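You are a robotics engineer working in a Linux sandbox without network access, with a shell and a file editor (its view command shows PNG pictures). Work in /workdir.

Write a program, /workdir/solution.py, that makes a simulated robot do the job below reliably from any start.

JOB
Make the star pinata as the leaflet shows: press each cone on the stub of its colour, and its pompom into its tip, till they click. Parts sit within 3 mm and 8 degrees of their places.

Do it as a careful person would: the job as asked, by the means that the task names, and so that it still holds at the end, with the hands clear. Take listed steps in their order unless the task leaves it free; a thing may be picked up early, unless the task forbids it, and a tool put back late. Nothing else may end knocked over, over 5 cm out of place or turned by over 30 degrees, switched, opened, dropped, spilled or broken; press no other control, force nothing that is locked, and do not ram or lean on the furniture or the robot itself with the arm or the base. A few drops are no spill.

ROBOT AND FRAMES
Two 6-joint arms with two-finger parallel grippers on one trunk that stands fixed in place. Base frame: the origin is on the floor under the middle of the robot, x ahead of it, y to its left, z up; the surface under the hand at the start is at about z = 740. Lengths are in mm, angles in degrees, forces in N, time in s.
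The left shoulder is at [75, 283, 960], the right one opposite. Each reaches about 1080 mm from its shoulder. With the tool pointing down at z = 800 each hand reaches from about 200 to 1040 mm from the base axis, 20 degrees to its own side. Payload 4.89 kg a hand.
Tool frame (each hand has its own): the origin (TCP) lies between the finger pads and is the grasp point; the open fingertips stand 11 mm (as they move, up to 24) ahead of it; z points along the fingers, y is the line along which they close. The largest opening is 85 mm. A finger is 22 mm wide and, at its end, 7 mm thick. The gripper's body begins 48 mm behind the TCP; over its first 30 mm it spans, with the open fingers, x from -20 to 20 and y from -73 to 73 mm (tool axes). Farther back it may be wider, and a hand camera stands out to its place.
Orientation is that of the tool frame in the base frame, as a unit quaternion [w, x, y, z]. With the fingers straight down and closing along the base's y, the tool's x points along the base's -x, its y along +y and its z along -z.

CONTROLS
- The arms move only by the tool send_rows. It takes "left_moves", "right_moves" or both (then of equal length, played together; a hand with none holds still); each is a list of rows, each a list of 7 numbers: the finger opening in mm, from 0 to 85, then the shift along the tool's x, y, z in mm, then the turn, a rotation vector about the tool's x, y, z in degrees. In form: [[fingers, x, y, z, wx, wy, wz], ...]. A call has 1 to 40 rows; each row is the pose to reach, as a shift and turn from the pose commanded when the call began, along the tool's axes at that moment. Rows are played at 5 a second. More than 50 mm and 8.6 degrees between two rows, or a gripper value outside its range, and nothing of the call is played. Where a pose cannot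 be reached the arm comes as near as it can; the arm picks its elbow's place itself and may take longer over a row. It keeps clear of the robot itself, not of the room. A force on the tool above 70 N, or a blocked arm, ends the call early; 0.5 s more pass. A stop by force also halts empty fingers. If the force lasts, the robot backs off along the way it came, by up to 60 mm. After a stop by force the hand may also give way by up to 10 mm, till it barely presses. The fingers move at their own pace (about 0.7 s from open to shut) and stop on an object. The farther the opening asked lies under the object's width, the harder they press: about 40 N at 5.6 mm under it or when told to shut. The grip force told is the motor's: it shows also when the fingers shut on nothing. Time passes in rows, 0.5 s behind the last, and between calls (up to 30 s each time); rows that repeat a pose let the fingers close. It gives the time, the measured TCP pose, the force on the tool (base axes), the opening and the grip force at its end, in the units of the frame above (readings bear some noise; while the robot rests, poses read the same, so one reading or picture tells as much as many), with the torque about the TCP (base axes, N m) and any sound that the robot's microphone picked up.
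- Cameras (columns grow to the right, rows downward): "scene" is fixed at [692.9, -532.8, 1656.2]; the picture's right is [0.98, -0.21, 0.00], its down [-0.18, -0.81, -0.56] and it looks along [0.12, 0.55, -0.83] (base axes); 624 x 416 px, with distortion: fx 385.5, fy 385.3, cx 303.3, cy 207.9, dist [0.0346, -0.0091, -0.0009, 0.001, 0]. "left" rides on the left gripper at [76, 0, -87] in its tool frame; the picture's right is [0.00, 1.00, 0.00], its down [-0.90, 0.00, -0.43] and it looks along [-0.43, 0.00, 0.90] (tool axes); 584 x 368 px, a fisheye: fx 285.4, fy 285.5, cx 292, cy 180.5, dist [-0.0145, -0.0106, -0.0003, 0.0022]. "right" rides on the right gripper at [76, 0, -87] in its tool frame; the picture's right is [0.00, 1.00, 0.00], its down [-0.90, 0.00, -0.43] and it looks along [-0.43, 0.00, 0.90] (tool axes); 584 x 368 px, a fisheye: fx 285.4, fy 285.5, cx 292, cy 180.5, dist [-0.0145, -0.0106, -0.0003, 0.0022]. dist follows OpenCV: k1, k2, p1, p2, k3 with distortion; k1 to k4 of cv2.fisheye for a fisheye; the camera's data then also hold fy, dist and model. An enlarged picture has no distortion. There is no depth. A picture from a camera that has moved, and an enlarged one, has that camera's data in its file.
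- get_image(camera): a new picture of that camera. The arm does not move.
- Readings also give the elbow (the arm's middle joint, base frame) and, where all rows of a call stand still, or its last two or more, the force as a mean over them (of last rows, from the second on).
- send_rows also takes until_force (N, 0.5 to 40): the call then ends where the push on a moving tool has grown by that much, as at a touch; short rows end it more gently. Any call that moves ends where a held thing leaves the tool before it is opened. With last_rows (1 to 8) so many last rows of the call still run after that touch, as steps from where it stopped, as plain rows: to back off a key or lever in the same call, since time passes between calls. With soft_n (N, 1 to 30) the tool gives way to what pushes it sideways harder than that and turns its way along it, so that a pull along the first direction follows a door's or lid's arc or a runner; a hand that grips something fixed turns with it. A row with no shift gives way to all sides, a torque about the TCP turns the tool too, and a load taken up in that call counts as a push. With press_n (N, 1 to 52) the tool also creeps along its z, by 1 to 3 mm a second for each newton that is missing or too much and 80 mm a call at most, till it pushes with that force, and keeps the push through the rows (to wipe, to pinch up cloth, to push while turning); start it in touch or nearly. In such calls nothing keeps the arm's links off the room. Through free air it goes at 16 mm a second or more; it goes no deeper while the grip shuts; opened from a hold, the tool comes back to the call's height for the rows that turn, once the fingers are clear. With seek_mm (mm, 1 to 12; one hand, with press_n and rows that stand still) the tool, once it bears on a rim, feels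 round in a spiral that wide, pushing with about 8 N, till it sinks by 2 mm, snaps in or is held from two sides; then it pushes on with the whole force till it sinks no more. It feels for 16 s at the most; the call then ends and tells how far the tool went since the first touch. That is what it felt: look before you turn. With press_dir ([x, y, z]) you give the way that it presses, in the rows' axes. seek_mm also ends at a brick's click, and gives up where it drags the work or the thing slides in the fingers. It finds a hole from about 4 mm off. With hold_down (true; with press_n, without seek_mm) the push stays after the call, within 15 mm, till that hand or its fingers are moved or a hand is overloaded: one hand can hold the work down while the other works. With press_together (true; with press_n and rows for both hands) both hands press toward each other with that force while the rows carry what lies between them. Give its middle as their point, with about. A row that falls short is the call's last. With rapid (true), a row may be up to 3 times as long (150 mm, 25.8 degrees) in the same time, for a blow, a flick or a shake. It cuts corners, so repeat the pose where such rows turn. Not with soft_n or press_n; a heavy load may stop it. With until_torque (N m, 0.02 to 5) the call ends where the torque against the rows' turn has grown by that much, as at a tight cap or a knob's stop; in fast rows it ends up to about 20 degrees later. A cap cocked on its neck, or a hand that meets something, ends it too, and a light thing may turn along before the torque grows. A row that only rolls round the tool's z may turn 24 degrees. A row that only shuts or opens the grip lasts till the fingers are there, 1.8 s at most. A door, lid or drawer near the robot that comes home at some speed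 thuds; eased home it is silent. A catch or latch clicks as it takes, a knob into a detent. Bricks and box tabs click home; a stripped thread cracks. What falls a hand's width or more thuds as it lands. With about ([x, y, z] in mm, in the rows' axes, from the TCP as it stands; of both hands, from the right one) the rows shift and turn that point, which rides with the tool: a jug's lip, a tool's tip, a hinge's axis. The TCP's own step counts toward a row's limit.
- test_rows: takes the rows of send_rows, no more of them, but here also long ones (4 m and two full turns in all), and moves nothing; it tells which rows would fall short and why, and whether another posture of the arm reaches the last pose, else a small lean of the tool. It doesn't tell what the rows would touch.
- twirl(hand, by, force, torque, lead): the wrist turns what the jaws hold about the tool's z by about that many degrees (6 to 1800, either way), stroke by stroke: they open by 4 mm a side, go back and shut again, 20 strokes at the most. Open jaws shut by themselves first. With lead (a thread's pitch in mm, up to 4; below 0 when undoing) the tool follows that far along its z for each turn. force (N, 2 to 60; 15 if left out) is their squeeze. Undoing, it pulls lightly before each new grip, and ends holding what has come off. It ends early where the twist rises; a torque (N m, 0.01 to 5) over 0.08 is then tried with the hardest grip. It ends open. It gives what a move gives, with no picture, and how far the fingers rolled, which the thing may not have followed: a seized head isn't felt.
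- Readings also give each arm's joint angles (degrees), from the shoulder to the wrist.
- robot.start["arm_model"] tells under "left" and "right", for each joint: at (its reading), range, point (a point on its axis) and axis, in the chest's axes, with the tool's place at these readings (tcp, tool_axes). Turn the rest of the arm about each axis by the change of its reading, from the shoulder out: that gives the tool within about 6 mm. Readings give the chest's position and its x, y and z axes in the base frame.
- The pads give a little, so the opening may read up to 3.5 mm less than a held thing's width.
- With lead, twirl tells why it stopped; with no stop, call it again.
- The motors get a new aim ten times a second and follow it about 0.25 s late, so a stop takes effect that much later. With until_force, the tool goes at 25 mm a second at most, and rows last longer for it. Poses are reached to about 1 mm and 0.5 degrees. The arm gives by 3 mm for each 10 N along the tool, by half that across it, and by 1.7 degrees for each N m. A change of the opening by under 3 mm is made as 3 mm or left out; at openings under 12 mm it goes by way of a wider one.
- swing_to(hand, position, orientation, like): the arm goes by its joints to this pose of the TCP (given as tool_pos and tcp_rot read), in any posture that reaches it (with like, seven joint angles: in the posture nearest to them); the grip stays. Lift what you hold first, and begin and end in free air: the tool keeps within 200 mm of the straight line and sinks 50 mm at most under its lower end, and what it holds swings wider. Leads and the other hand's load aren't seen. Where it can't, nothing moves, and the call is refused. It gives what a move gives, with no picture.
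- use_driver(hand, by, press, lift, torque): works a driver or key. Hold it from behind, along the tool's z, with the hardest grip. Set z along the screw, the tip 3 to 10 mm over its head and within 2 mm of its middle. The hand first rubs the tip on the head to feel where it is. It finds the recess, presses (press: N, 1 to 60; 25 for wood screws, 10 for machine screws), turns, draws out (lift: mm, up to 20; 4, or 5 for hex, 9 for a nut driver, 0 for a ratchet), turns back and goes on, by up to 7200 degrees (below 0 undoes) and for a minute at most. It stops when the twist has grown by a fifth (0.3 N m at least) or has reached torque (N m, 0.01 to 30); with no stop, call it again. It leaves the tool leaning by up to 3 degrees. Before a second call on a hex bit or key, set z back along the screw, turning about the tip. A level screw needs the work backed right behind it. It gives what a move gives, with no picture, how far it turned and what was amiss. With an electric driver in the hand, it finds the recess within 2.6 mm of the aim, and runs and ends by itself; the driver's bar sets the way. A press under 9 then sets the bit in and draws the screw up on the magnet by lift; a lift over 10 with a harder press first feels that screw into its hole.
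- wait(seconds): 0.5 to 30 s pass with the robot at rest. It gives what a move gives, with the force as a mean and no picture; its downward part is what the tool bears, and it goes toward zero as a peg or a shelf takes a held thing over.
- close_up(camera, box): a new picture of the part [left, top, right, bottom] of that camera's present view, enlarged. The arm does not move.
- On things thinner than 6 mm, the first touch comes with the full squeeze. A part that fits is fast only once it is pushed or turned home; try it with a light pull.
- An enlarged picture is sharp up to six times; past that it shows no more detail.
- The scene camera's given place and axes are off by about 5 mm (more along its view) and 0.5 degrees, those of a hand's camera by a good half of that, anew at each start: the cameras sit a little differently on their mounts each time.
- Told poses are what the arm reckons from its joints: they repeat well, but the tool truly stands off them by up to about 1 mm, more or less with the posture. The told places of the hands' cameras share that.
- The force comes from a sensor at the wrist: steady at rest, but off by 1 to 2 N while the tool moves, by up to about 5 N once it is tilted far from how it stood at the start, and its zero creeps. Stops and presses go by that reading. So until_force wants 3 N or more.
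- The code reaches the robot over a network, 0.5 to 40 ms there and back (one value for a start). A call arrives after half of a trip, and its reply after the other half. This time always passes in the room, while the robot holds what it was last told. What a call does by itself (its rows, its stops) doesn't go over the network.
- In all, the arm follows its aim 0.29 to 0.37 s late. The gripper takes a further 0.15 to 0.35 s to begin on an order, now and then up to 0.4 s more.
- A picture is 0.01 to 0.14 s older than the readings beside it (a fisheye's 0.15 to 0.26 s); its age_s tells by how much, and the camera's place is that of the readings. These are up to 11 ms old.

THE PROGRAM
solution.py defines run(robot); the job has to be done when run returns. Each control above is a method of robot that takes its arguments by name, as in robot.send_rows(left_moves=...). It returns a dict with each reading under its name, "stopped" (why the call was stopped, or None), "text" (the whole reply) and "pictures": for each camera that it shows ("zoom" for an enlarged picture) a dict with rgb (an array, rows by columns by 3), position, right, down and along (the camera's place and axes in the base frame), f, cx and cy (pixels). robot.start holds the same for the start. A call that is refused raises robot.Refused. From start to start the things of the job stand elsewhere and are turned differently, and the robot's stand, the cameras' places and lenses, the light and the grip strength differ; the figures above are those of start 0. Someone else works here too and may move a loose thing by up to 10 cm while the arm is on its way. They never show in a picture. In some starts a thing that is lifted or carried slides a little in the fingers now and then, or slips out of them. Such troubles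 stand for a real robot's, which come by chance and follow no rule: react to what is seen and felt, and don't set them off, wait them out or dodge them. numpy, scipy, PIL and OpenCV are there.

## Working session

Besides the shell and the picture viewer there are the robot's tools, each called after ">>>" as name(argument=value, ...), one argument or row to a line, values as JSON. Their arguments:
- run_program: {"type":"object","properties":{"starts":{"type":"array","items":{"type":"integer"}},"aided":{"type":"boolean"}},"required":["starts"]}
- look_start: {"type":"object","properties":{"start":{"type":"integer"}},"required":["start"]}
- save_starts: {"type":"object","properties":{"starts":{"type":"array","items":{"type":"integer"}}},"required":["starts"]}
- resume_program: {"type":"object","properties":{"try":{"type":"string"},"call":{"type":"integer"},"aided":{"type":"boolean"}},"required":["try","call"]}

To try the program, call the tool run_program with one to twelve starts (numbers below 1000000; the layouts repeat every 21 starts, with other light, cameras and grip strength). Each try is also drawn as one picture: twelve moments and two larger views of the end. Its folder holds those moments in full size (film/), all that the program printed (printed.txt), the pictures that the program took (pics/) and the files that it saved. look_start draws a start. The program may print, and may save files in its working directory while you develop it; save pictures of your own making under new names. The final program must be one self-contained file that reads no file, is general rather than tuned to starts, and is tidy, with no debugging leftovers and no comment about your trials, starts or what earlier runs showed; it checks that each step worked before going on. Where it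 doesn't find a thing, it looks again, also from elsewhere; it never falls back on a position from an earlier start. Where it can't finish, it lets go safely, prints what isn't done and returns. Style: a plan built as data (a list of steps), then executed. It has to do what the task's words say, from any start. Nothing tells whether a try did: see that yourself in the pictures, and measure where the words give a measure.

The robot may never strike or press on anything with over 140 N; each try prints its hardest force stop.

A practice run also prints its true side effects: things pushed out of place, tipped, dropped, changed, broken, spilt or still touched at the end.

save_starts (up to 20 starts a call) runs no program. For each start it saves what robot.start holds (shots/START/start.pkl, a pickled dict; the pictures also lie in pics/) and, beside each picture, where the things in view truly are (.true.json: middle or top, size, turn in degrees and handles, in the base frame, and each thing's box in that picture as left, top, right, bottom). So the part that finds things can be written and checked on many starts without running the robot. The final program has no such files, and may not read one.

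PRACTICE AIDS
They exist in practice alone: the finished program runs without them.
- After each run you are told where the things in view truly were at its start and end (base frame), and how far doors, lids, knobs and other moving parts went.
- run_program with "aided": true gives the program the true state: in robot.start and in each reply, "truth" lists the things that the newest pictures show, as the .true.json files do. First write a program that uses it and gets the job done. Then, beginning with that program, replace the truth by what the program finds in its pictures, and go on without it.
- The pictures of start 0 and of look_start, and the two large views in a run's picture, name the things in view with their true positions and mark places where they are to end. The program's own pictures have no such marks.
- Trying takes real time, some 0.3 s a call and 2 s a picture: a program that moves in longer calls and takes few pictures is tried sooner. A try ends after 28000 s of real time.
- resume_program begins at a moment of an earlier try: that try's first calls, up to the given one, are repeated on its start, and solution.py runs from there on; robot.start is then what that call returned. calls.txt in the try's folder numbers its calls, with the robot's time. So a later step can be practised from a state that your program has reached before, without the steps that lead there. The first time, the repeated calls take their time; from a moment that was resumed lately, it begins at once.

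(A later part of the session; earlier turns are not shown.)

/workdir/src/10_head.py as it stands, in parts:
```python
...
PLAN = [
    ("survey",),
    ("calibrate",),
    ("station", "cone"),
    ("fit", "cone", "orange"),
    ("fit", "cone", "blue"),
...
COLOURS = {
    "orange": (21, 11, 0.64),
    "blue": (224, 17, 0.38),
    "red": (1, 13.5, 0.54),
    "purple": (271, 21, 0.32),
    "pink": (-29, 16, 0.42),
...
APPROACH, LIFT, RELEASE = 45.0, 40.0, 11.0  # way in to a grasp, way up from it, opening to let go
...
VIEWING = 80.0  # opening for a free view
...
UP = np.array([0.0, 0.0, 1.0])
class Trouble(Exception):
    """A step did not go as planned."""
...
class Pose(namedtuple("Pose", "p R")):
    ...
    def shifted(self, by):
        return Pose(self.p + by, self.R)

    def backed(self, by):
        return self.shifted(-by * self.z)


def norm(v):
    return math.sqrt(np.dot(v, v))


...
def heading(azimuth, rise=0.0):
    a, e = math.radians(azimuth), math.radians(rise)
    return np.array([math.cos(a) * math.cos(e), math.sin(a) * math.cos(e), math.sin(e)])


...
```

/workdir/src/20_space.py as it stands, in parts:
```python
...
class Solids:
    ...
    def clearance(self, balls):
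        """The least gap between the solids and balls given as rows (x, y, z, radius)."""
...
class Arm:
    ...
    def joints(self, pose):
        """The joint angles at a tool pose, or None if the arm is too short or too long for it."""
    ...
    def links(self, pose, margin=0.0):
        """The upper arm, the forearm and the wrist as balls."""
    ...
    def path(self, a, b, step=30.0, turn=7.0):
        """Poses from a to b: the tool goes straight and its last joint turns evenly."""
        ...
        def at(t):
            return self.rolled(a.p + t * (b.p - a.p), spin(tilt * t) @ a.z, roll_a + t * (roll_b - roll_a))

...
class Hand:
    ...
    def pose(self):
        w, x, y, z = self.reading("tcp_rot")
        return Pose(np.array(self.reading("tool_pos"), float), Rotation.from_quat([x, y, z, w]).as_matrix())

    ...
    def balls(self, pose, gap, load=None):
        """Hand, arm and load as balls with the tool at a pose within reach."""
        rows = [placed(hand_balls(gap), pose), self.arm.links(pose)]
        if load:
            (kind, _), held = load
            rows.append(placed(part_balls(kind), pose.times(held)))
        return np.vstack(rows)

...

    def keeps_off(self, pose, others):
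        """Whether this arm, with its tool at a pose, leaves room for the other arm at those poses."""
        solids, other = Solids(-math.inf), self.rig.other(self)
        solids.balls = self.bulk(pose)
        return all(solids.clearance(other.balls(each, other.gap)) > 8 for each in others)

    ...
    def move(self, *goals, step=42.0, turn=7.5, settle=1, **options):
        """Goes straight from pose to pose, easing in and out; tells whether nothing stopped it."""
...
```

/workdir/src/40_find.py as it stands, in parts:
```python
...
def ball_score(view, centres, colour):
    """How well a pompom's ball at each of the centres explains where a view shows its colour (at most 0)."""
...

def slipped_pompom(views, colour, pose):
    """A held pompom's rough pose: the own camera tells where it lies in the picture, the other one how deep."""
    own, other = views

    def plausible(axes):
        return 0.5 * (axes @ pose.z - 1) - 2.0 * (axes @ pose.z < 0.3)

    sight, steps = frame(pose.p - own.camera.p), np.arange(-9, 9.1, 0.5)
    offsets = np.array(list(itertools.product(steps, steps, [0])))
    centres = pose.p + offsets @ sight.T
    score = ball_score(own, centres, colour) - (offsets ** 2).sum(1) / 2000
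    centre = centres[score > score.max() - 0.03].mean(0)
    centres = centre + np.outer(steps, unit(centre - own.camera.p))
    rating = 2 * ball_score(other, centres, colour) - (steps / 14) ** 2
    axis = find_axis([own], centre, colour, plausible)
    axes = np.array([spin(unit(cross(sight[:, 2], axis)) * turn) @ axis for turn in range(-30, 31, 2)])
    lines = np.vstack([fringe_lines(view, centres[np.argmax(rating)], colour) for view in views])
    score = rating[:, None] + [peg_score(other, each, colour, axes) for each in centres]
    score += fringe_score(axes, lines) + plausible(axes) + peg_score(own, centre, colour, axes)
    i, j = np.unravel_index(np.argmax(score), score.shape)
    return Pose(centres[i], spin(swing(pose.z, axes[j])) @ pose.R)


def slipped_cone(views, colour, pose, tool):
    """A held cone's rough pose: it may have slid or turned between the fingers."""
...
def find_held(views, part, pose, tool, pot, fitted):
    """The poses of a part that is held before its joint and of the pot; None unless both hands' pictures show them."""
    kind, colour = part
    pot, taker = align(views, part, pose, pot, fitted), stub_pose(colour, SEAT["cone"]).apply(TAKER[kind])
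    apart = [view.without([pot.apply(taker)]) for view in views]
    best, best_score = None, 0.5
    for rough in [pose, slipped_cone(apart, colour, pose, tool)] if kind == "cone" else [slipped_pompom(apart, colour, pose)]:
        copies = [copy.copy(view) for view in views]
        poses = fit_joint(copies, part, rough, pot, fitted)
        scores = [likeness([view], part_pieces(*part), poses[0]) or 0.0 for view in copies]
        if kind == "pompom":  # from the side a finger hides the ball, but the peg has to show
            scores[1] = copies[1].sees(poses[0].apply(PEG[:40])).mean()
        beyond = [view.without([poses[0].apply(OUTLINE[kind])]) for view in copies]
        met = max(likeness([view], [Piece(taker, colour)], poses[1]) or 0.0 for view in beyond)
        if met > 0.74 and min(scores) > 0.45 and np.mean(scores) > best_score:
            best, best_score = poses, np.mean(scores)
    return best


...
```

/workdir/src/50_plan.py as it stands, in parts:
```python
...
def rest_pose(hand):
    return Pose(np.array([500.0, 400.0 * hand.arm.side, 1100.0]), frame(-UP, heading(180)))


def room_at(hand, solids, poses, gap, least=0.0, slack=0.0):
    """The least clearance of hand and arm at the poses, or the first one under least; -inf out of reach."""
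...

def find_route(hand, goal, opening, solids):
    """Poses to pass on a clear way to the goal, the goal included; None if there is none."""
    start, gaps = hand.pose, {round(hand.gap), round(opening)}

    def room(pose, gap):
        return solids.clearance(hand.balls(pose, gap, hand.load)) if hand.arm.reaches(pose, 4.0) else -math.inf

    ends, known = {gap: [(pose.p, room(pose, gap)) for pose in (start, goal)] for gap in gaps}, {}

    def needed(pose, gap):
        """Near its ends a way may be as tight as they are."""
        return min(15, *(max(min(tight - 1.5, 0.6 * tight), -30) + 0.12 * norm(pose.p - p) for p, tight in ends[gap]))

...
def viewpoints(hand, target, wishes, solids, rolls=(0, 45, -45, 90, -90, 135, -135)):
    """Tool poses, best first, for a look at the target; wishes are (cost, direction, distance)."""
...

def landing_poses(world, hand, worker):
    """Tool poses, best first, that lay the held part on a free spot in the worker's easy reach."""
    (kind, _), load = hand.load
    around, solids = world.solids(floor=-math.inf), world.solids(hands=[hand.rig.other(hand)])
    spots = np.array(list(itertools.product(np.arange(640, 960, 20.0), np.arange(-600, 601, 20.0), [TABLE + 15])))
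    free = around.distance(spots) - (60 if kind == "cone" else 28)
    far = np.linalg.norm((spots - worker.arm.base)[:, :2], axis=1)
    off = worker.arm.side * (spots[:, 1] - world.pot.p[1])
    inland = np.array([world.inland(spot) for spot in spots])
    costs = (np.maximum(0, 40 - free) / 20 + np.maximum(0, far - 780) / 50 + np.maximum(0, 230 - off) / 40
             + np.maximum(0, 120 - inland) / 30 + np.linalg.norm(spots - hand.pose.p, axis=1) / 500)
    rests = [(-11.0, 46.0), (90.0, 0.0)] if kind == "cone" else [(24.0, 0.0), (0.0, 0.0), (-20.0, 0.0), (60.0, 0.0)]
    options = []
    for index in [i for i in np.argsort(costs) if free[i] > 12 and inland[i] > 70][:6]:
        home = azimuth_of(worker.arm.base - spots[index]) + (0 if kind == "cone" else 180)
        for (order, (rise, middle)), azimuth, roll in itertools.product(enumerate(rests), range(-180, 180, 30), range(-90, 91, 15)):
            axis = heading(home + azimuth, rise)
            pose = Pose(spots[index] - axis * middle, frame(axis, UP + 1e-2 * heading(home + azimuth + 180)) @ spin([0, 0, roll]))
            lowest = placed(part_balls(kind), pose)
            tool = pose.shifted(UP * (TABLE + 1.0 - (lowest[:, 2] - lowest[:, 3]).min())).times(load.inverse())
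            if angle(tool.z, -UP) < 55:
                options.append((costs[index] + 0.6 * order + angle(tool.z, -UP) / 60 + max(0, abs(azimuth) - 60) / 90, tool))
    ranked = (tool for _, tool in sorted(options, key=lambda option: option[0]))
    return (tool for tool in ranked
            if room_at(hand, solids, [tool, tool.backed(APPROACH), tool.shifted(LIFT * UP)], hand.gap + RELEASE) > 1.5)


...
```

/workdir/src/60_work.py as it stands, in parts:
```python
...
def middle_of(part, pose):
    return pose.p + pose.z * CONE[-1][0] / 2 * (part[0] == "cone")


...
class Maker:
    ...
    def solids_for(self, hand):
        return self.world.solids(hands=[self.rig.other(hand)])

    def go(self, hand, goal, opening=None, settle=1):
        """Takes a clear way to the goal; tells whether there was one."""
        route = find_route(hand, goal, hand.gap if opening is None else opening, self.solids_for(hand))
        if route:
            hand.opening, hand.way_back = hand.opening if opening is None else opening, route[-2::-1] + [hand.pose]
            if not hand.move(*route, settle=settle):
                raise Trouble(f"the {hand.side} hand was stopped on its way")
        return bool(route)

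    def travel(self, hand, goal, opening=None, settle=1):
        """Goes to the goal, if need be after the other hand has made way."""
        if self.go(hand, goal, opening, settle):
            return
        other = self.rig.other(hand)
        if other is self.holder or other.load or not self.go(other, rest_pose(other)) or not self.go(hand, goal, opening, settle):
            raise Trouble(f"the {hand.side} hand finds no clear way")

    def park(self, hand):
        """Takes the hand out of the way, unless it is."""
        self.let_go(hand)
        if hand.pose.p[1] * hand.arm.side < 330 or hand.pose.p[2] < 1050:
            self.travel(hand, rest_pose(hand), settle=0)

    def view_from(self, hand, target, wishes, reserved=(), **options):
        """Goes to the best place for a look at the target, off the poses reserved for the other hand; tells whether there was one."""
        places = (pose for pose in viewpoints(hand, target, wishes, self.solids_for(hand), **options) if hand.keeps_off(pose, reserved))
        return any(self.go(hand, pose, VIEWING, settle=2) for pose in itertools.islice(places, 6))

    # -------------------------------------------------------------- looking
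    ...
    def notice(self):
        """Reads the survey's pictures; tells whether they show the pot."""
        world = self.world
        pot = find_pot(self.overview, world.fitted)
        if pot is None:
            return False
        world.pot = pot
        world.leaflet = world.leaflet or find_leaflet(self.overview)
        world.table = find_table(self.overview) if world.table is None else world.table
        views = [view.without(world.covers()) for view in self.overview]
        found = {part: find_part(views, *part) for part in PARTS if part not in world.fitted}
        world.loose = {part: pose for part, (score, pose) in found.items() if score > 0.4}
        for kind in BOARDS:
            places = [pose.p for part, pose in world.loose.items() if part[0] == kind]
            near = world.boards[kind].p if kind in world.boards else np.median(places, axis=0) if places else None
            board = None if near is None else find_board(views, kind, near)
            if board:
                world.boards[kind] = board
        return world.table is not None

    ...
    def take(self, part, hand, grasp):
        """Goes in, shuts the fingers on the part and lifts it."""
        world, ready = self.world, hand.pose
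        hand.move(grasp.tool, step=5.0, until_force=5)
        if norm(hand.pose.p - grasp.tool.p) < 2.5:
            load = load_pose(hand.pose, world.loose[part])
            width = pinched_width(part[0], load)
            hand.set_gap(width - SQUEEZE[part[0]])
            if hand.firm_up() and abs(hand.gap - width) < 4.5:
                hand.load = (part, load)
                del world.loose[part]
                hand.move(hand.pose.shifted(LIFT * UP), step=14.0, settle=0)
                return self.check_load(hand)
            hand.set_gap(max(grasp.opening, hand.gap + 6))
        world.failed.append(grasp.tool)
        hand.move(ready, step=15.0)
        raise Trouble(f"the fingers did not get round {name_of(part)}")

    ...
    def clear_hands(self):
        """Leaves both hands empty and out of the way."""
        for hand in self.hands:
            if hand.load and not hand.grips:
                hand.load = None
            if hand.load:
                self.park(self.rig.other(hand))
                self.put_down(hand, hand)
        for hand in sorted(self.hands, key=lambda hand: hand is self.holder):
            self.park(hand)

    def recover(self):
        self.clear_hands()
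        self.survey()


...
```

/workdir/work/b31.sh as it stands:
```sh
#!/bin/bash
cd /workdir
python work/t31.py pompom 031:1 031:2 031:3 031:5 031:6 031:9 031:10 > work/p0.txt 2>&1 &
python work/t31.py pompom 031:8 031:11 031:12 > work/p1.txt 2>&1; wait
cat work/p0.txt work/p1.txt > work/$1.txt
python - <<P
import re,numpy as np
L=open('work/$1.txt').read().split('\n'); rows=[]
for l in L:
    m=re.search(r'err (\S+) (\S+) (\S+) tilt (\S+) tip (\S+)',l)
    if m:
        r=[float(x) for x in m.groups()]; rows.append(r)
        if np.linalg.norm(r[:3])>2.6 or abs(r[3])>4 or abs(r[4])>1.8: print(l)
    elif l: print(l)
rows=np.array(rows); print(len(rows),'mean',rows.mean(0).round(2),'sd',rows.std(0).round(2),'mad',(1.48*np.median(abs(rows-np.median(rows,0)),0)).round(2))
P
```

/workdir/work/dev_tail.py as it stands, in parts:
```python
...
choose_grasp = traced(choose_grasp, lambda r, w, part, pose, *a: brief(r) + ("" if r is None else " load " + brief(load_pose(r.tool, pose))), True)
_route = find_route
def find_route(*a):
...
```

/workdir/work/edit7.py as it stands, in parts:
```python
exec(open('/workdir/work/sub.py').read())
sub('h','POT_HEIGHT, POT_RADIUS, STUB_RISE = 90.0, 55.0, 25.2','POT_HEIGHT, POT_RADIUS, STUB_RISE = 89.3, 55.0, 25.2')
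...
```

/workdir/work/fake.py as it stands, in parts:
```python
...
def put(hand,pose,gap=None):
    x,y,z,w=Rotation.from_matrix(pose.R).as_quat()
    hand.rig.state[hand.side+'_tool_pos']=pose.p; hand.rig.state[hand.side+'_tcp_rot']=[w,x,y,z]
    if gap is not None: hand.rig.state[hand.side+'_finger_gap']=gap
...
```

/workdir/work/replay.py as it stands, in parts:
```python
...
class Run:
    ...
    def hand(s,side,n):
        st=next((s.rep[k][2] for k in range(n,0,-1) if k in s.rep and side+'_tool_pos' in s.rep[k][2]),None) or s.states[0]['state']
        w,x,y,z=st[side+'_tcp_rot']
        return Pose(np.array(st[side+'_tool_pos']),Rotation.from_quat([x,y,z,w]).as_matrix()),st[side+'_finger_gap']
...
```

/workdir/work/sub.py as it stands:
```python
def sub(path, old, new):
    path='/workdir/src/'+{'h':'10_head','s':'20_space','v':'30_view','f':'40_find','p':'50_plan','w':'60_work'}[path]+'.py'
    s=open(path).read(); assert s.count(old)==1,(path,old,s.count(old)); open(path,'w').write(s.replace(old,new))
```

View /workdir/work/t.png

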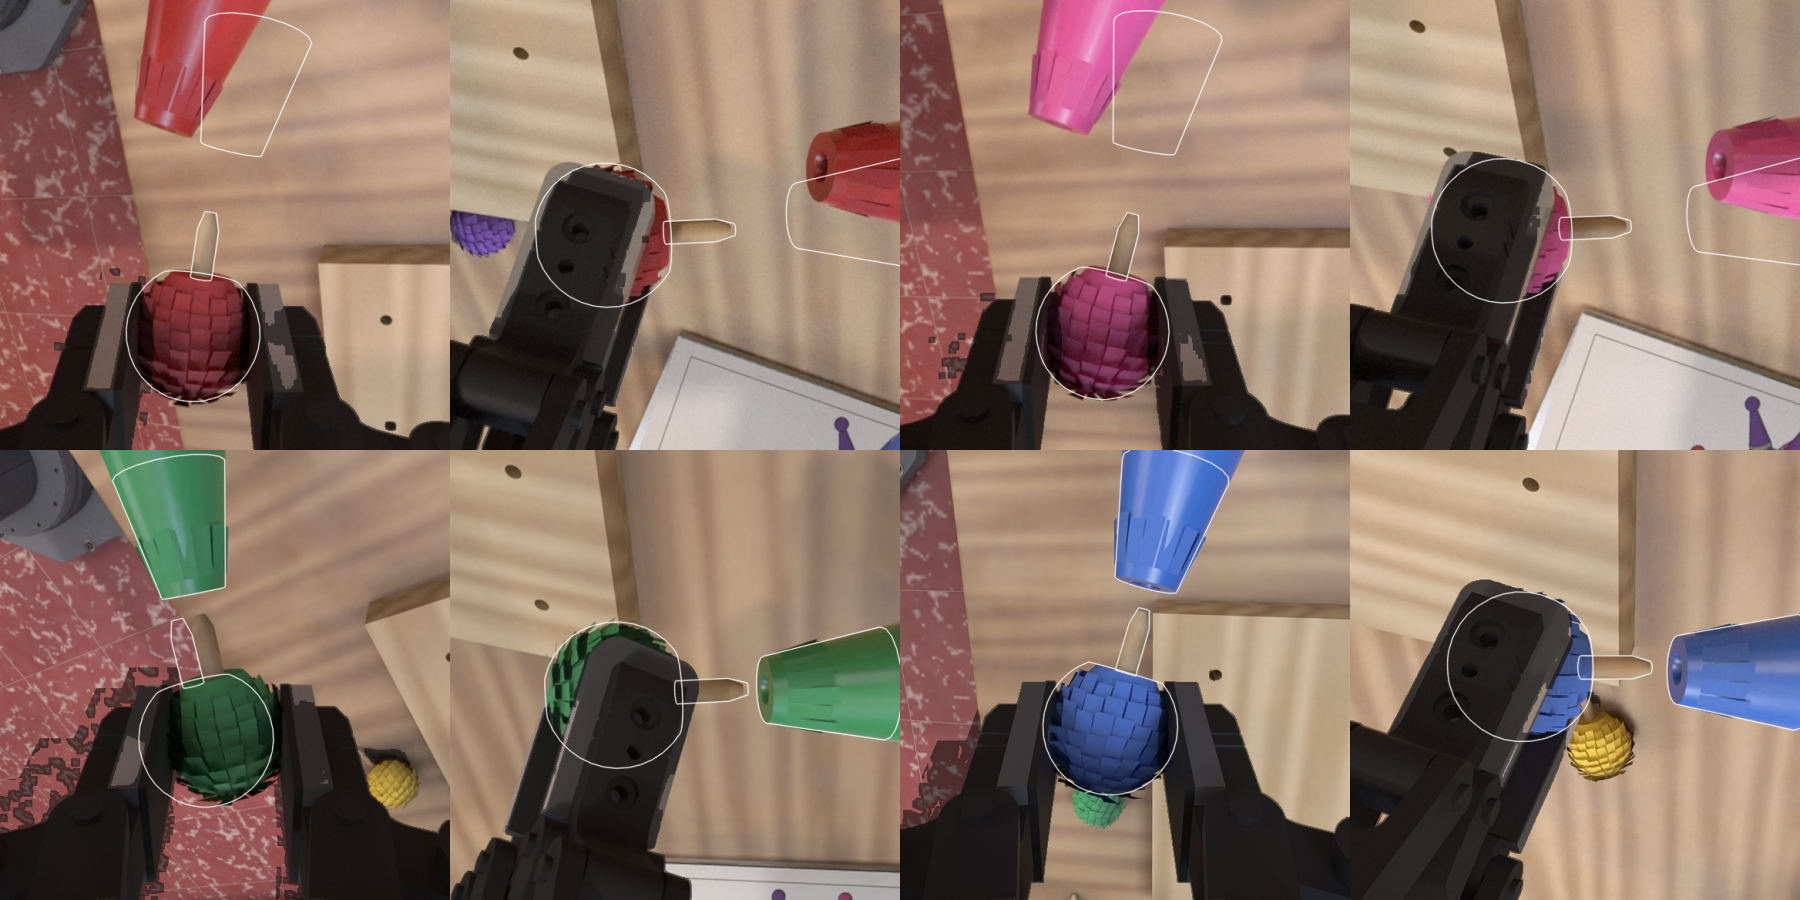

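```bash
cd /workdir && python - <<'E'
exec(open('work/sub.py').read())
sub('f',"def slipped_pompom(views, colour, pose):","def slipped_pompom(views, colour, pose, tool):")
sub('f',"    score = ball_score(own, centres, colour) - (offsets ** 2).sum(1) / 2000\n","    score = ball_score(own, centres, colour) - (offsets ** 2).sum(1) / 2000 - ((centres - tool.p) @ tool.R[:, 1] / 5) ** 2\n")
sub('f',"    for rough in [pose, slipped_cone(apart, colour, pose, tool)] if kind == \"cone\" else [slipped_pompom(apart, colour, pose)]:\n",
"    slipped = (slipped_cone if kind == \"cone\" else slipped_pompom)(apart, colour, pose, tool)\n    for rough in [pose] * (kind == \"cone\") + [slipped]:\n")
E
work/b31.sh mid; cat work/t10.py; cat work/fake.py
```

```text
031:2 549 pink err -2.2 1.5 -0.3 tilt -2.0 tip -1.0 pegs [0.85, 0.06] 1.0s
031:6 440 red UNSEEN
031:6 562 pink UNSEEN
031:8 470 red err -0.1 2.0 0.9 tilt 6.6 tip 3.1 pegs [0.36, -0.19] 0.9s
031:8 637 yellow err 1.5 2.1 -0.5 tilt -1.2 tip -0.5 pegs [0.78, 0.15] 1.2s
031:11 387 blue err 0.9 0.3 -1.3 tilt -2.0 tip -2.0 pegs [0.62, 0.59] 1.2s
031:12 394 orange err -1.5 1.9 -1.1 tilt -0.6 tip -1.3 pegs [0.27, 0.39] 1.1s
031:12 485 blue err -1.5 1.9 -1.3 tilt -2.7 tip -2.2 pegs [0.01, 0.34] 1.2s
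031:12 619 purple err -1.6 1.7 -1.2 tilt 0.7 tip -1.0 pegs [0.5, 0.33] 1.0s
132 mean [-0.09  0.47 -0.45 -0.03 -0.46] sd [0.82 0.77 0.61 1.3  0.66] mad [0.89 0.74 0.74 1.18 0.59]
exec(open('/workdir/work/fake.py').read())
for n in map(int,sys.argv[1:]):
    rig=Rig(FakeRobot(n)); W=true_world(n); H=rig.hands
    for h in H.values(): put(h,rest_pose(h),60)
    print('== start',n,W.pot.p[:2],'leaflet',W.leaflet is not None)
    for step in PLAN:
        t0=time.time()
        if step[0]=='station':
            spot=choose_station(W,step[1],H.values()); print('  station',spot)
            W.pot=Pose(spot,W.pot.R)
        if step[0]!='fit': continue
        part=step[1:]; pose=W.loose[part]
        w=H['left'] if pose.p[1]>W.pot.p[1] else H['right']; h=rig.other(w); side=w.arm.side
        put(w,rest_pose(w),57); put(h,rest_pose(h),57)
        if part[1]!=TOP: W.pot=pot_pose(*W.pot.p[:2],side*SERVING+60*RING.index(part[1]))
        g=choose_grasp(W,part,pose,w,True)
        msg=''
        if g:
            L=load_pose(g.tool,pose); 
            msg='cost %.1f %s lean %.0f flip %+.1f ahead %.1f off %.1f tilt %.0f open %.0f'%(g.cost,'direct' if g.direct else 'SHIFT',angle(-L.z,UP),L.z[0],L.p[2],L.p[0],angle(g.tool.z,-UP),g.opening)
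            r=find_route(w,g.tool.backed(APPROACH),g.opening,W.solids(hands=[h])); msg+=' route %s'%(len(r) if r else 'NONE')
            put(w,g.tool.shifted(LIFT*UP),g.width-2); w.load=(part,L); del W.loose[part]
            if g.direct:
                c,tool=setting_pose(W,part,L,w,g.width-2,1.0); seat=W.seat(part)
                out=tool.shifted(seat.z*(OVERLAP[part[0]]+14))
                r=find_route(w,out,g.width-2,W.solids(hands=[h]))
                msg+=' set %.1f turn %.0f route %s'%(c,azimuth_of(seat.R.T@tool.times(L).R[:,0]),len(r) if r else 'NONE')
                put(w,out); used=[]
                for k in range(2):
                    S=W.solids(hands=[w])
                    for i,p in enumerate(itertools.islice((p for p in viewpoints(h,W.joint(part),watching_wishes(W,w,used),S) if h.keeps_off(p,[tool,tool.backed(APPROACH)])),6)):
                        r=find_route(h,p,80,W.solids(hands=[w]))
                        if r: break
                    else: msg+=' NOWATCH'; break
                    h.way_back=r[-2::-1]+[h.pose]; put(h,p,80); d=p.times(h.mount).p-W.joint(part); used.append(d)
                    msg+=' | see%d az %.0f rise %.0f r%d'%(i,side*azimuth_of(d)%360,90-angle(d,UP),len(r))
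                    if part[1]!=TOP:
                        put(w,tool)
                        b=backing_pose(W,part,h,w)
                        if b is None: msg+=' NOBACK'
                        else:
                            r=find_route(h,b.backed(8),0,W.solids(hands=[w])); msg+=' back %s'%(len(r) if r else 'NONE')
                        put(w,out)
            else:
                tool=next(landing_poses(W,w,w),None); msg+=' landing %s'%('NONE' if tool is None else (tool.times(L).p,round(angle(tool.times(L).z,UP))),)
            w.load=None
        else: del W.loose[part]; msg='NO GRASP'
        print('  ',part[0][:3],part[1][:3],pose.p.round(),round(angle(pose.z,UP)),msg,'%.1fs'%(time.time()-t0),flush=True)
        W.fitted.append(part)
exec(open('/workdir/work/lib.py').read())
class FakeRobot:
    Refused=RuntimeError
    def __init__(s,n): s.start=pickle.load(open(f'/workdir/shots/{n}/start.pkl','rb'))
def put(hand,pose,gap=None):
    x,y,z,w=Rotation.from_matrix(pose.R).as_quat()
    hand.rig.state[hand.side+'_tool_pos']=pose.p; hand.rig.state[hand.side+'_tcp_rot']=[w,x,y,z]
    if gap is not None: hand.rig.state[hand.side+'_finger_gap']=gap
def true_world(n,seed=0):
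    import os
    T=truth(n); W=World(); rng=np.random.default_rng(seed*100+n)
    t=T['papered pinata pot']; W.pot=pot_pose(*t['centre'][:2],t['yaw']+120)
    cache=f'/workdir/work/d/w{n}.pkl'
    if not os.path.exists(cache):
        vs=start_views(n); b={}
        for k in BOARDS:
            near=np.median([T[c+' '+k]['centre'] for c in COLOURS],axis=0); b[k]=tuple(find_board(vs,k,near))
        lf=find_leaflet(vs)
        pickle.dump((b,None if lf is None else (tuple(lf[0]),lf[1]),find_table(vs)),open(cache,'wb'))
    b,lf,W.table=pickle.load(open(cache,'rb'))
    for k in BOARDS:
        t=T.get(k+' board'); W.boards[k]=Pose(np.array([*t['centre'][:2],740+BOARDS[k][1]]),spin([0,0,t['yaw']])) if t else Pose(*b[k])
    W.leaflet=None if lf is None or lf[0][0][0]<1100 else (Pose(*lf[0]),lf[1])
    for c in COLOURS:
        t=T[c+' cone']; a=heading(t['yaw']-90,90-t['tilt']); W.loose['cone',c]=Pose(np.array(t['centre'])-45.9*a,frame(a))
        t=T[c+' pompom']; S=Solids(-1e9); S.boxes=W.solids().boxes[1:2]
        best=None
        for k in range(200):
            a=heading(rng.uniform(0,360),90-t['tilt']); P=Pose(np.array(t['centre'])+7*a,frame(a))
            if t['tilt']: P.p[2]=753.5
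            cl=S.clearance(placed(part_balls('pompom'),P))
            if t['tilt']>80: cl=-abs(S.distance((P.p-a*26)[None])[0]-2)
            if best is None or cl>best[0]: best=(cl,P)
            if cl>-0.3 or t['tilt']==0: break
        W.loose['pompom',c]=best[1]
    return W
```

```bash
cd /workdir && python - <<'E'
exec(open('work/sub.py').read())
sub('p','''def landing_poses(world, hand, worker):''','''def lifting_path(world, hand):
    """Tool poses that lift the hand's load; one that lies under or in its neighbour is first drawn out."""
    solids, tool = world.solids(floor=-math.inf), hand.pose

    def snags(way):
        shifts = [way * share for share in (0.3, 0.6, 1)] + [way + UP * by for by in (8, 16, 24)]
        return sum(max(0, -1 - solids.clearance(hand.balls(tool.shifted(shift), hand.gap, hand.load))) for shift in shifts)

    way = min([8 * UP] + [30 * heading(azimuth, 8) for azimuth in range(0, 360, 20)], key=lambda way: snags(way) + norm(way) / 4)
    return tool.shifted(way), tool.shifted(way + UP * (LIFT - way[2]))


def landing_poses(world, hand, worker):''')
sub('w','hand.move(hand.pose.shifted(LIFT * UP), step=14.0, settle=0)\n                return','hand.move(*lifting_path(world, hand), step=14.0, settle=0)\n                return')
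sub('w','''        world.loose = {part: pose for part, (score, pose) in found.items() if score > 0.4}
''','''        world.loose = {part: pose for part, (score, pose) in found.items() if score > 0.4}
        for colour in COLOURS:  # one patch of colour is not two parts
            pair = [part for part in world.loose if part[1] == colour]
            if len(pair) == 2 and norm(np.subtract(*(middle_of(part, world.loose[part]) for part in pair))[:2]) < 28:
                del world.loose[min(pair, key=lambda part: found[part][0])]
''')
sub('w','''        for hand in sorted(self.hands, key=lambda hand: hand is self.holder):
            self.park(hand)
''','''        for hand in sorted(self.hands, key=lambda hand: hand is self.holder):
            try:
                self.park(hand)
            except Trouble:  # with no clear way known, the hand feels its way back and up
                hand.move(hand.pose.backed(40), hand.pose.backed(40).shifted(40 * UP), step=5.0, until_force=6)
                self.park(hand)
''')
E
sed -i 's/P.p\[2\]=753.5/P.p[2]=752.2/; s/+7\*a,frame/+6.1*a,frame/' work/fake.py; cat work/lib.py | head -12
(python work/t10.py 0 1 2 3 4 5 6 7 8 9 > work/t10a.txt 2>&1 &) ; timeout 560 python work/t10.py 10 11 12 13 14 15 16 17 18 19 > work/t10b.txt 2>&1; sleep 5; cat work/t10a.txt work/t10b.txt | grep -c . ; cat work/t10a.txt work/t10b.txt | grep -E "==|NO|SHIFT|Error|line" | cut -c1-220
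```

```text
import pickle,sys,time,glob
_src=''.join(open(f).read() for f in sorted(glob.glob('/workdir/src/*.py')))
exec(compile(_src,'solution','exec'))
D=pickle.load(open('/workdir/runs/011_start0/data.pkl','rb'))
ERR={'left':np.zeros(6),'right':np.zeros(6)}
def mk(s):
    v=View(s['pic'],s['side'],ERR[s['side']])
    for side,(pose,gap) in s['poses'].items():
        v.hide(Pose(*pose),finger_boxes(gap)+BODY_BOXES[:1 if side==s['side'] else 4])
    return v
def draw(v,bodies,col=(255,255,255)):
    im=(v.rgb[...,::-1]*255).astype(np.uint8).copy()
340
== start 0 [779.  22.] leaflet True
   con ora [850. 295. 774.] 101 cost 0.9 direct lean 76 flip +1.0 ahead 26.2 off -36.9 tilt 25 open 54 route 1 set 0.3 turn 10 route 1 | see0 az 205 rise 26 r1 back 2 | see0 az 175 rise 14 r1 back NONE 1.1s
   con gre [647. 504. 762.] 86 cost 1.1 direct lean 76 flip +1.0 ahead 21.2 off -36.9 tilt 14 open 54 route 1 set 0.3 turn 10 route 1 | see0 az 205 rise 26 r1 back 2 | see0 az 175 rise 14 r1 back NONE 1.1s
   pom pur [ 913. -284.  752.] 66 cost 4.6 SHIFT lean 66 flip -0.3 ahead 20.0 off 0.0 tilt 0 open 37 route 1 landing (array([ 840. , -380. ,  754.5]), 66) 4.7s
== start 1 [791.  21.] leaflet True
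== start 2 [795.  81.] leaflet False
   pom ora [ 692. -220.  752.] 66 cost 5.1 SHIFT lean 66 flip +0.0 ahead 20.0 off 0.0 tilt 0 open 37 route 1 landing (array([ 860. , -460. ,  754.5]), 66) 4.4s
   pom pur [ 908. -348.  752.] 66 cost 6.4 SHIFT lean 53 flip +0.0 ahead 19.0 off 4.5 tilt 13 open 37 route 1 landing (array([ 860. , -460. ,  754.5]), 66) 4.3s
== start 3 [859.  84.] leaflet False
   pom pur [ 798. -381.  752.] 66 cost 4.0 SHIFT lean 66 flip -0.6 ahead 18.5 off 0.0 tilt 0 open 37 route 1 landing (array([ 800. , -440. ,  754.5]), 66) 5.2s
   pom pin [ 929. -373.  752.] 66 cost 4.5 SHIFT lean 66 flip +0.5 ahead 18.5 off 0.0 tilt 0 open 37 route 1 landing (array([ 840. , -440. ,  754.5]), 66) 4.3s
== start 4 [769.  32.] leaflet False
   pom pur [ 812. -370.  752.] 66 cost 4.7 SHIFT lean 66 flip +0.5 ahead 18.5 off 0.0 tilt 0 open 37 route 1 landing (array([ 820. , -440. ,  754.5]), 66) 4.2s
== start 5 [811. -17.] leaflet False
   con yel [710. 167. 777.] 109 cost 3.7 SHIFT lean 105 flip +1.0 ahead 2.2 off -36.7 tilt 4 open 54 route 1 landing (array([844.6 , 422.13, 765.64]), 101) 2.7s
   pom blu [ 679. -377.  752.] 66 cost 4.2 SHIFT lean 66 flip -0.6 ahead 15.5 off 0.0 tilt 0 open 37 route 1 landing (array([ 840. , -560. ,  754.5]), 66) 5.1s
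== start 6 [804.  -2.] leaflet True
   con yel [727. 169. 779.] 111 cost 3.7 SHIFT lean 105 flip +1.0 ahead 2.2 off -36.7 tilt 6 open 54 route 1 landing (array([865.14, 441.2 , 765.64]), 101) 2.2s
   pom pur [ 909. -330.  752.] 66 cost 4.6 SHIFT lean 66 flip +0.5 ahead 18.5 off 0.0 tilt 0 open 37 route 1 landing (array([ 780. , -540. ,  754.5]), 66) 5.7s
   pom pin [ 679. -415.  752.] 66 cost 4.5 SHIFT lean 66 flip -0.6 ahead 18.5 off 0.0 tilt 0 open 37 route 1 landing (array([ 780. , -540. ,  754.5]), 66) 6.5s
== start 7 [851. 112.] leaflet True
   con gre [635. 450. 761.] 87 cost 1.3 direct lean 76 flip +1.0 ahead 26.2 off -36.9 tilt 11 open 54 route 1 set 0.3 turn 10 route 2 | see0 az 205 rise 26 r1 back 2 | see0 az 175 rise 14 r1 back NONE 1.6s
== start 8 [802. 116.] leaflet False
   con ora [650. 245. 765.] 101 cost 1.0 direct lean 76 flip +1.0 ahead 26.2 off -36.9 tilt 25 open 54 route 1 set 0.3 turn 10 route 1 | see0 az 205 rise 26 r1 back 2 | see0 az 175 rise 14 r1 back NONE 1.0s
   con gre [733. 565. 774.] 101 cost 0.9 direct lean 76 flip +1.0 ahead 26.2 off -36.9 tilt 25 open 54 route 1 set 0.3 turn 10 route 1 | see0 az 205 rise 26 r1 back 2 | see0 az 175 rise 14 r1 back NONE 1.0s
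   pom blu [ 727. -270.  752.] 66 cost 5.3 SHIFT lean 66 flip +0.0 ahead 20.0 off 0.0 tilt 0 open 37 route 1 landing (array([ 720. , -340. ,  754.5]), 66) 4.9s
   pom pur [ 677. -157.  752.] 66 cost 4.3 SHIFT lean 66 flip -0.6 ahead 15.5 off 0.0 tilt 0 open 37 route 1 landing (array([ 720. , -340. ,  754.5]), 66) 5.8s
== start 9 [ 761. -122.] leaflet True
== start 10 [766. -54.] leaflet False
   con gre [872. 322. 774.] 101 cost 1.5 direct lean 95 flip +1.0 ahead 8.7 off -37.9 tilt 6 open 54 route 1 set 0.9 turn -10 route 2 | see0 az 190 rise 14 r1 back 3 | see0 az 220 rise 38 r1 back NONE 1.6s
   pom pur [ 846. -421.  752.] 66 cost 5.5 SHIFT lean 66 flip +0.0 ahead 20.0 off 0.0 tilt 9 open 37 route 1 landing (array([ 820. , -480. ,  754.5]), 66) 4.8s
   pom pin [ 691. -373.  752.] 66 cost 5.0 SHIFT lean 66 flip +0.5 ahead 18.5 off 0.0 tilt 0 open 37 route 1 landing (array([ 720. , -480. ,  754.5]), 66) 4.3s
   pom gre [ 666. -275.  752.] 66 cost 4.3 SHIFT lean 66 flip -0.6 ahead 15.5 off 0.0 tilt 0 open 37 route 1 landing (array([ 740. , -480. ,  754.5]), 66) 7.2s
== start 11 [821. 149.] leaflet False
== start 12 [801.  31.] leaflet True
   con gre [685. 641. 764.] 100 cost 0.9 direct lean 76 flip +1.0 ahead 26.2 off -36.9 tilt 24 open 54 route 1 set 0.3 turn 10 route 1 | see0 az 205 rise 26 r1 back 2 | see0 az 175 rise 14 r1 back NONE 1.0s
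   pom ora [ 692. -161.  752.] 66 cost 5.4 SHIFT lean 66 flip +0.5 ahead 19.0 off -4.5 tilt 0 open 37 route 1 landing (array([ 720. , -380. ,  754.5]), 66) 4.3s
== start 13 [787. 143.] leaflet False
   con gre [627. 578. 764.] 100 cost 1.0 direct lean 76 flip +1.0 ahead 26.2 off -36.9 tilt 24 open 54 route 1 set 0.3 turn 10 route 1 | see0 az 205 rise 26 r1 back 2 | see0 az 175 rise 14 r1 back NONE 0.9s
   pom pur [ 687. -173.  752.] 75 cost 5.0 SHIFT lean 66 flip +0.0 ahead 20.0 off 0.0 tilt 9 open 37 route 1 landing (array([ 800. , -380. ,  754.5]), 66) 4.2s
== start 14 [793.  11.] leaflet True
   pom ora [ 687. -358.  752.] 66 cost 4.4 SHIFT lean 66 flip -0.6 ahead 15.5 off 0.0 tilt 0 open 37 route 1 landing (array([ 740. , -420. ,  754.5]), 66) 6.2s
   pom pur [ 911. -285.  752.] 66 cost 5.9 SHIFT lean 66 flip -0.3 ahead 19.0 off 4.5 tilt 9 open 37 route 1 landing (array([ 760. , -420. ,  754.5]), 66) 4.8s
== start 15 [854. -37.] leaflet False
== start 16 [782. 101.] leaflet True
   con ora [680. 291. 774.] 101 cost 4.9 SHIFT lean 120 flip -0.9 ahead 7.0 off 12.1 tilt 19 open 59 route 1 landing (array([770.  , 526.26, 765.64]), 101) 1.3s
   pom pin [ 762. -386.  752.] 66 cost 4.0 SHIFT lean 66 flip -0.6 ahead 18.5 off 0.0 tilt 0 open 37 route 1 landing (array([ 760. , -440. ,  754.5]), 66) 6.7s
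== start 17 [898. 178.] leaflet False
   con ora [903. 294. 765.] 101 cost 0.9 direct lean 76 flip +1.0 ahead 26.2 off -36.9 tilt 25 open 54 route 1 set 0.3 turn 10 route 1 | see0 az 205 rise 26 r1 back 2 | see0 az 175 rise 14 r1 back NONE 1.0s
   pom blu [ 964. -157.  752.] 66 cost 5.5 SHIFT lean 80 flip -0.7 ahead 20.0 off 0.0 tilt 17 open 37 route 1 landing (array([ 820. , -320. ,  754.5]), 66) 5.0s
   pom pur [ 734. -228.  752.] 111 cost 6.8 SHIFT lean 95 flip -0.7 ahead 20.0 off 0.0 tilt 16 open 37 route 1 landing (array([ 760. , -320. ,  754.5]), 66) 3.6s
== start 18 [853.  83.] leaflet False
   pom blu [ 916. -234.  752.] 66 cost 4.9 SHIFT lean 66 flip +0.5 ahead 18.5 off 0.0 tilt 0 open 37 route 1 landing (array([ 840. , -400. ,  754.5]), 66) 5.0s
   pom pin [ 805. -334.  752.] 66 cost 4.2 SHIFT lean 66 flip -0.6 ahead 15.5 off 0.0 tilt 0 open 37 route 1 landing (array([ 820. , -380. ,  754.5]), 66) 6.7s
   pom yel [ 682. -159.  752.] 111 cost 4.7 SHIFT lean 110 flip +0.9 ahead 18.5 off -0.0 tilt 1 open 37 route 1 landing (array([ 720. , -380. ,  754.5]), 90) 4.3s
== start 19 [856.  57.] leaflet False
   con blu [822. 345. 774.] 101 cost 4.1 SHIFT lean 105 flip +1.0 ahead 10.4 off -13.5 tilt 4 open 59 route 1 landing (array([807.75, 484.38, 765.64]), 101) 1.6s
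   pom pin [ 907. -422.  752.] 66 cost 5.6 SHIFT lean 66 flip +0.5 ahead 19.0 off 4.5 tilt 0 open 37 route 1 landing (array([ 820. , -480. ,  754.5]), 66) 4.7s
   pom gre [ 755. -423.  752.] 66 cost 4.0 SHIFT lean 66 flip -0.6 ahead 18.5 off 0.0 tilt 0 open 37 route 1 landing (array([ 780. , -480. ,  754.5]), 66) 5.6s
```

```bash
cd /workdir && cat > work/t35.py <<'E'
src=open('/workdir/work/t10.py').read()
src=src.replace("msg+=' back %s'%(len(r) if r else 'NONE')","""msg+=' back %s'%(len(r) if r else 'NONE')
                            if not r:
                                S=W.solids(hands=[w]); print('at',h.pose.p,h.pose.z,h.arm.joints(h.pose),'room',room_at(h,S,[h.pose],80),room_at(h,S,[h.pose],0),'goal',b.p,h.arm.joints(b),room_at(h,S,[b.backed(8)],0),room_at(h,S,[b.backed(8)],80))
                                print('to rest',find_route(h,rest_pose(h),0,S) and 1, 'to first',find_route(h,h.way_back[-1],0,S) and 1); was=h.pose; put(h,rest_pose(h),0); print('from rest',find_route(h,b.backed(8),0,S) and 1); put(h,was,0); print('shut',find_route(h,b.backed(8),0,S) and 1); put(h,was,80)""").replace("print('  ',part[0][:3]","0 and print('  ',part[0][:3]").replace("for step in PLAN:","for step in PLAN[:10]:")
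exec(src)
E
python work/t35.py 0 10
```

```text
== start 0 [779.  22.] leaflet True
  station [750.   20.  829.3]
at [601.65 128.97 927.31] [ 0.83 -0.31 -0.46] [ 50.57  48.46  82.68 163.65 147.25   2.36] room 10.553132907338181 10.553132907338181 goal [765.67 -68.84 871.75] [  0.11  50.32  74.23 104.49  26.95   0.  ] 8.0 29.48902587503935
to rest None to first None
from rest 1
shut None
at [601.65 128.97 927.31] [ 0.83 -0.31 -0.46] [ 50.57  48.46  82.68 163.65 147.25   2.36] room 10.474629196688369 10.474629196688369 goal [765.67 -68.84 871.75] [  0.11  50.32  74.23 104.49  26.95   0.  ] 8.0 29.48902587503935
to rest None to first None
from rest 1
shut None
== start 10 [766. -54.] leaflet False
  station [750.  -70.  829.3]
at [582.99 -89.49 965.7 ] [ 0.84  0.35 -0.42] [  18.08   26.56  131.12  222.59   85.73 -137.8 ] room 20.558117414339804 21.42194682920983 goal [ 765.67 -158.84  871.75] [  -6.85   48.67   74.33   91.37   30.   -135.  ] 8.0 29.489025875043087
to rest 1 to first 1
from rest 1
shut 1
```

```bash
cd /workdir && python - <<'E'
exec(open('work/sub.py').read())
sub('p','def find_route(hand, goal, opening, solids):','def find_route(hand, goal, opening, solids, margin):')
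sub('p','return min(15, *(max(','return min(margin, *(max(')
sub('w','''    def go(self, hand, goal, opening=None, settle=1):
        """Takes a clear way to the goal; tells whether there was one."""
        route = find_route(hand, goal, hand.gap if opening is None else opening, self.solids_for(hand))
''','''    def go(self, hand, goal, opening=None, settle=1, margin=15.0):
        """Takes a clear way to the goal; tells whether there was one."""
        route = find_route(hand, goal, hand.gap if opening is None else opening, self.solids_for(hand), margin)
''')
sub('w','''        """Goes to the goal, if need be after the other hand has made way."""
        if self.go(hand, goal, opening, settle):
            return
        other = self.rig.other(hand)
        if other is self.holder or other.load or not self.go(other, rest_pose(other)) or not self.go(hand, goal, opening, settle):
            raise Trouble(f"the {hand.side} hand finds no clear way")
''','''        """Goes to the goal; if need be the other hand makes way, or this one goes round by its place of rest."""
        other = self.rig.other(hand)
        for aside in [None] + [each for each in (other, hand) if each is not self.holder and not each.load]:
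            if aside and not any(self.go(aside, rest_pose(aside), settle=0, margin=margin) for margin in (15.0, 6.0)):
                continue
            if self.go(hand, goal, opening, settle):
                return
        if not self.go(hand, goal, opening, settle, margin=6.0):
            raise Trouble(f"the {hand.side} hand finds no clear way")
''')
E
sed -i 's/_route = find_route/_route = find_route/' work/dev_tail.py
sed -i 's/^exec(open(.\/workdir\/work\/fake.py.).read())/&\n_fr=find_route\ndef find_route(h,g,o,s,m=15): return _fr(h,g,o,s,m)/' work/t10.py
sed -i 's/find_route(h,rest_pose(h),0,S) and 1/find_route(h,rest_pose(h),0,S,6) and 1/' work/t35.py; python work/t35.py 0 8 17
```

```text
== start 0 [779.  22.] leaflet True
  station [750.   20.  829.3]
at [601.65 128.97 927.31] [ 0.83 -0.31 -0.46] [ 50.57  48.46  82.68 163.65 147.25   2.36] room 10.553132907338181 10.553132907338181 goal [765.67 -68.84 871.75] [  0.11  50.32  74.23 104.49  26.95   0.  ] 8.0 29.48902587503935
to rest None to first None
from rest 1
shut None
at [601.65 128.97 927.31] [ 0.83 -0.31 -0.46] [ 50.57  48.46  82.68 163.65 147.25   2.36] room 10.474629196688369 10.474629196688369 goal [765.67 -68.84 871.75] [  0.11  50.32  74.23 104.49  26.95   0.  ] 8.0 29.48902587503935
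to rest None to first None
from rest 1
shut None
== start 8 [802. 116.] leaflet False
  station [750.   50.  829.3]
at [601.22 159.13 926.73] [ 0.84 -0.31 -0.45] [ 52.18  51.06  77.06 158.53 148.45   3.85] room 20.360903093924065 20.360903093924065 goal [765.67 -38.84 871.75] [  2.43  51.33  73.5  109.18  26.24  -0.  ] 8.0 29.4890258750412
to rest None to first None
from rest 1
shut None
at [601.22 159.13 926.73] [ 0.84 -0.31 -0.45] [ 52.18  51.06  77.06 158.53 148.45   3.85] room 20.360903093924065 20.360903093924065 goal [765.67 -38.84 871.75] [  2.43  51.33  73.5  109.18  26.24  -0.  ] 8.0 29.4890258750412
to rest None to first None
from rest 1
shut None
== start 17 [898. 178.] leaflet False
  station [750.   50.  829.3]
at [601.13 159.66 927.26] [ 0.84 -0.31 -0.45] [ 52.19  51.04  76.9  158.22 148.47   3.98] room 19.884177012466978 19.884177012466978 goal [765.67 -38.84 871.75] [  2.42  51.33  73.45 109.12  26.24   0.  ] 8.0 29.489025875041232
to rest None to first None
from rest 1
shut None
```

```bash
cd /workdir && python - <<'E'
s=open('work/t35.py').read()
s=s.replace("                                print('to rest'","                                at,c=h.arm.path(h.pose,h.way_back[-1],20,8); print('first',h.way_back[-1].p,h.arm.joints(h.way_back[-1]),'worker',w.pose.p,w.pose.z,w.arm.joints(w.pose)); print([round(room_at(h,S,[at(t)],80,-99,4)) for t in np.linspace(0,1,c+1)]); print([round(S.clearance(h.arm.links(at(t)))) for t in np.linspace(0,1,c+1)]); print([round(W.solids().clearance(h.balls(at(t),80))) for t in np.linspace(0,1,c+1)])\n                                print('to rest'")
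open('work/t35.py','w').write(s)
E
python work/t35.py 8
```

```text
== start 8 [802. 116.] leaflet False
  station [750.   50.  829.3]
at [601.22 159.13 926.73] [ 0.84 -0.31 -0.45] [ 52.18  51.06  77.06 158.53 148.45   3.85] room 20.360903093924065 20.360903093924065 goal [765.67 -38.84 871.75] [  2.43  51.33  73.5  109.18  26.24  -0.  ] 8.0 29.4890258750412
first [626.43  76.22 964.62] [ 34.78  30.88 100.71 175.79 101.77  -6.97] worker [738.28 132.98 886.67] [-0.2   0.16 -0.97] [-14.39  46.8   59.05  92.42  84.17  61.55]
[20, 5, 5, 14, 34, 36, 40]
[20, 5, 5, 14, 34, 61, 96]
[115, 107, 100, 94, 90, 88, 88]
to rest None to first None
from rest 1
shut None
at [601.22 159.13 926.73] [ 0.84 -0.31 -0.45] [ 52.18  51.06  77.06 158.53 148.45   3.85] room 20.360903093924065 20.360903093924065 goal [765.67 -38.84 871.75] [  2.43  51.33  73.5  109.18  26.24  -0.  ] 8.0 29.4890258750412
first [626.43  76.22 964.62] [ 34.78  30.88 100.71 175.79 101.77  -6.97] worker [738.28 132.98 886.67] [-0.2   0.16 -0.97] [-14.39  46.8   59.05  92.42  84.17  61.55]
[20, 5, 5, 14, 34, 36, 40]
[20, 5, 5, 14, 34, 61, 96]
[115, 107, 100, 94, 90, 88, 88]
to rest None to first None
from rest 1
shut None
```

```bash
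cd /workdir && python - <<'E'
exec(open('work/sub.py').read())
sub('s','def keeps_off(self, pose, others):','def keeps_off(self, pose, others, room=8.0):')
sub('s','other.gap)) > 8 for each in others)','other.gap)) > room for each in others)')
sub('w','''        places = (pose for pose in viewpoints(hand, target, wishes, self.solids_for(hand), **options) if hand.keeps_off(pose, reserved))
        return any(self.go(hand, pose, VIEWING, settle=2) for pose in itertools.islice(places, 6))
''','''        for room in (30.0, 8.0) if reserved else (0.0,):
            places = viewpoints(hand, target, wishes, self.solids_for(hand), **options)
            places = (pose for pose in places if hand.keeps_off(pose, reserved, room))
            if any(self.go(hand, pose, VIEWING, settle=2) for pose in itertools.islice(places, 6)):
                return True
        return False
''')
E
sed -i 's/h.keeps_off(p,\[tool,tool.backed(APPROACH)\])/h.keeps_off(p,[tool,tool.backed(APPROACH)],30)/' work/t10.py; cp work/t10a.txt work/t10a0.txt; cp work/t10b.txt work/t10b0.txt
(python work/t10.py 0 1 2 3 4 5 6 7 8 9 > work/t10a.txt 2>&1 &) ; timeout 560 python work/t10.py 10 11 12 13 14 15 16 17 18 19 > work/t10b.txt 2>&1; sleep 8; cat work/t10a.txt work/t10b.txt | grep -E "NO|Error|line" | cut -c1-220; for f in "work/t10a0.txt work/t10b0.txt" "work/t10a.txt work/t10b.txt"; do cat $f | grep -oE "^ +(con|pom) |route [0-9] \| see[0-9] az [0-9]+ rise [0-9]+" | sed 's/route . | //' | paste -sd' ' | grep -oE "(con|pom) +see[0-9] az [0-9]+ rise [0-9]+" | sort | uniq -c | sort -rn | head -24; echo; done
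```

```text
   con blu [781. 309. 774.] 101 cost 3.1 direct lean 85 flip +1.0 ahead 24.5 off -51.8 tilt 19 open 42 route 1 set 0.4 turn -0 route 1 | see0 az 175 rise 14 r1 back NONE | see0 az 190 rise 38 r1 back 3 2.1s
   con red [920. 320. 774.] 101 cost 1.8 direct lean 85 flip +1.0 ahead 20.3 off -37.9 tilt 19 open 54 route 1 set 0.4 turn 0 route 2 | see0 az 205 rise 38 r1 back 2 | see0 az 175 rise 14 r1 back NONE 2.1s
   con gre [872. 322. 774.] 101 cost 1.5 direct lean 95 flip +1.0 ahead 8.7 off -37.9 tilt 6 open 54 route 1 set 0.9 turn -10 route 2 | see0 az 190 rise 14 r1 back 3 | see0 az 220 rise 38 r1 back NONE 1.8s
   con red [950. 340. 764.] 100 cost 1.5 direct lean 85 flip +1.0 ahead 20.3 off -37.9 tilt 18 open 54 route 1 set 0.4 turn 0 route 1 | see0 az 205 rise 38 r1 back 2 | see0 az 175 rise 14 r1 back NONE 1.4s
     51 pom  see0 az 205 rise 26
     38 pom  see0 az 190 rise 38
     31 con  see0 az 220 rise 38
     28 con  see0 az 190 rise 38
     21 con  see0 az 205 rise 26
     20 con  see0 az 190 rise 26
     17 con  see0 az 205 rise 38
     14 con  see0 az 225 rise 26
     12 pom  see0 az 225 rise 26
      7 pom  see0 az 225 rise 14
      5 pom  see0 az 205 rise 38
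      4 con  see0 az 225 rise 14
      1 pom  see0 az 190 rise 14
      1 con  see0 az 190 rise 14

     68 con  see0 az 190 rise 38
     45 pom  see0 az 190 rise 14
     38 pom  see0 az 190 rise 38
     19 con  see0 az 205 rise 26
     18 con  see0 az 190 rise 26
     14 con  see0 az 225 rise 26
     10 pom  see0 az 225 rise 26
      7 pom  see0 az 225 rise 14
      6 pom  see0 az 190 rise 26
      6 con  see0 az 205 rise 38
      4 con  see0 az 225 rise 14
      3 con  see0 az 220 rise 38
      3 con  see0 az 190 rise 14
      2 pom  see0 az 205 rise 38
      2 pom  see0 az 205 rise 26
      2 pom  see0 az 205 rise 14
      1 pom  see0 az 240 rise 14
      1 pom  see0 az 210 rise 14
      1 con  see0 az 175 rise 14
```

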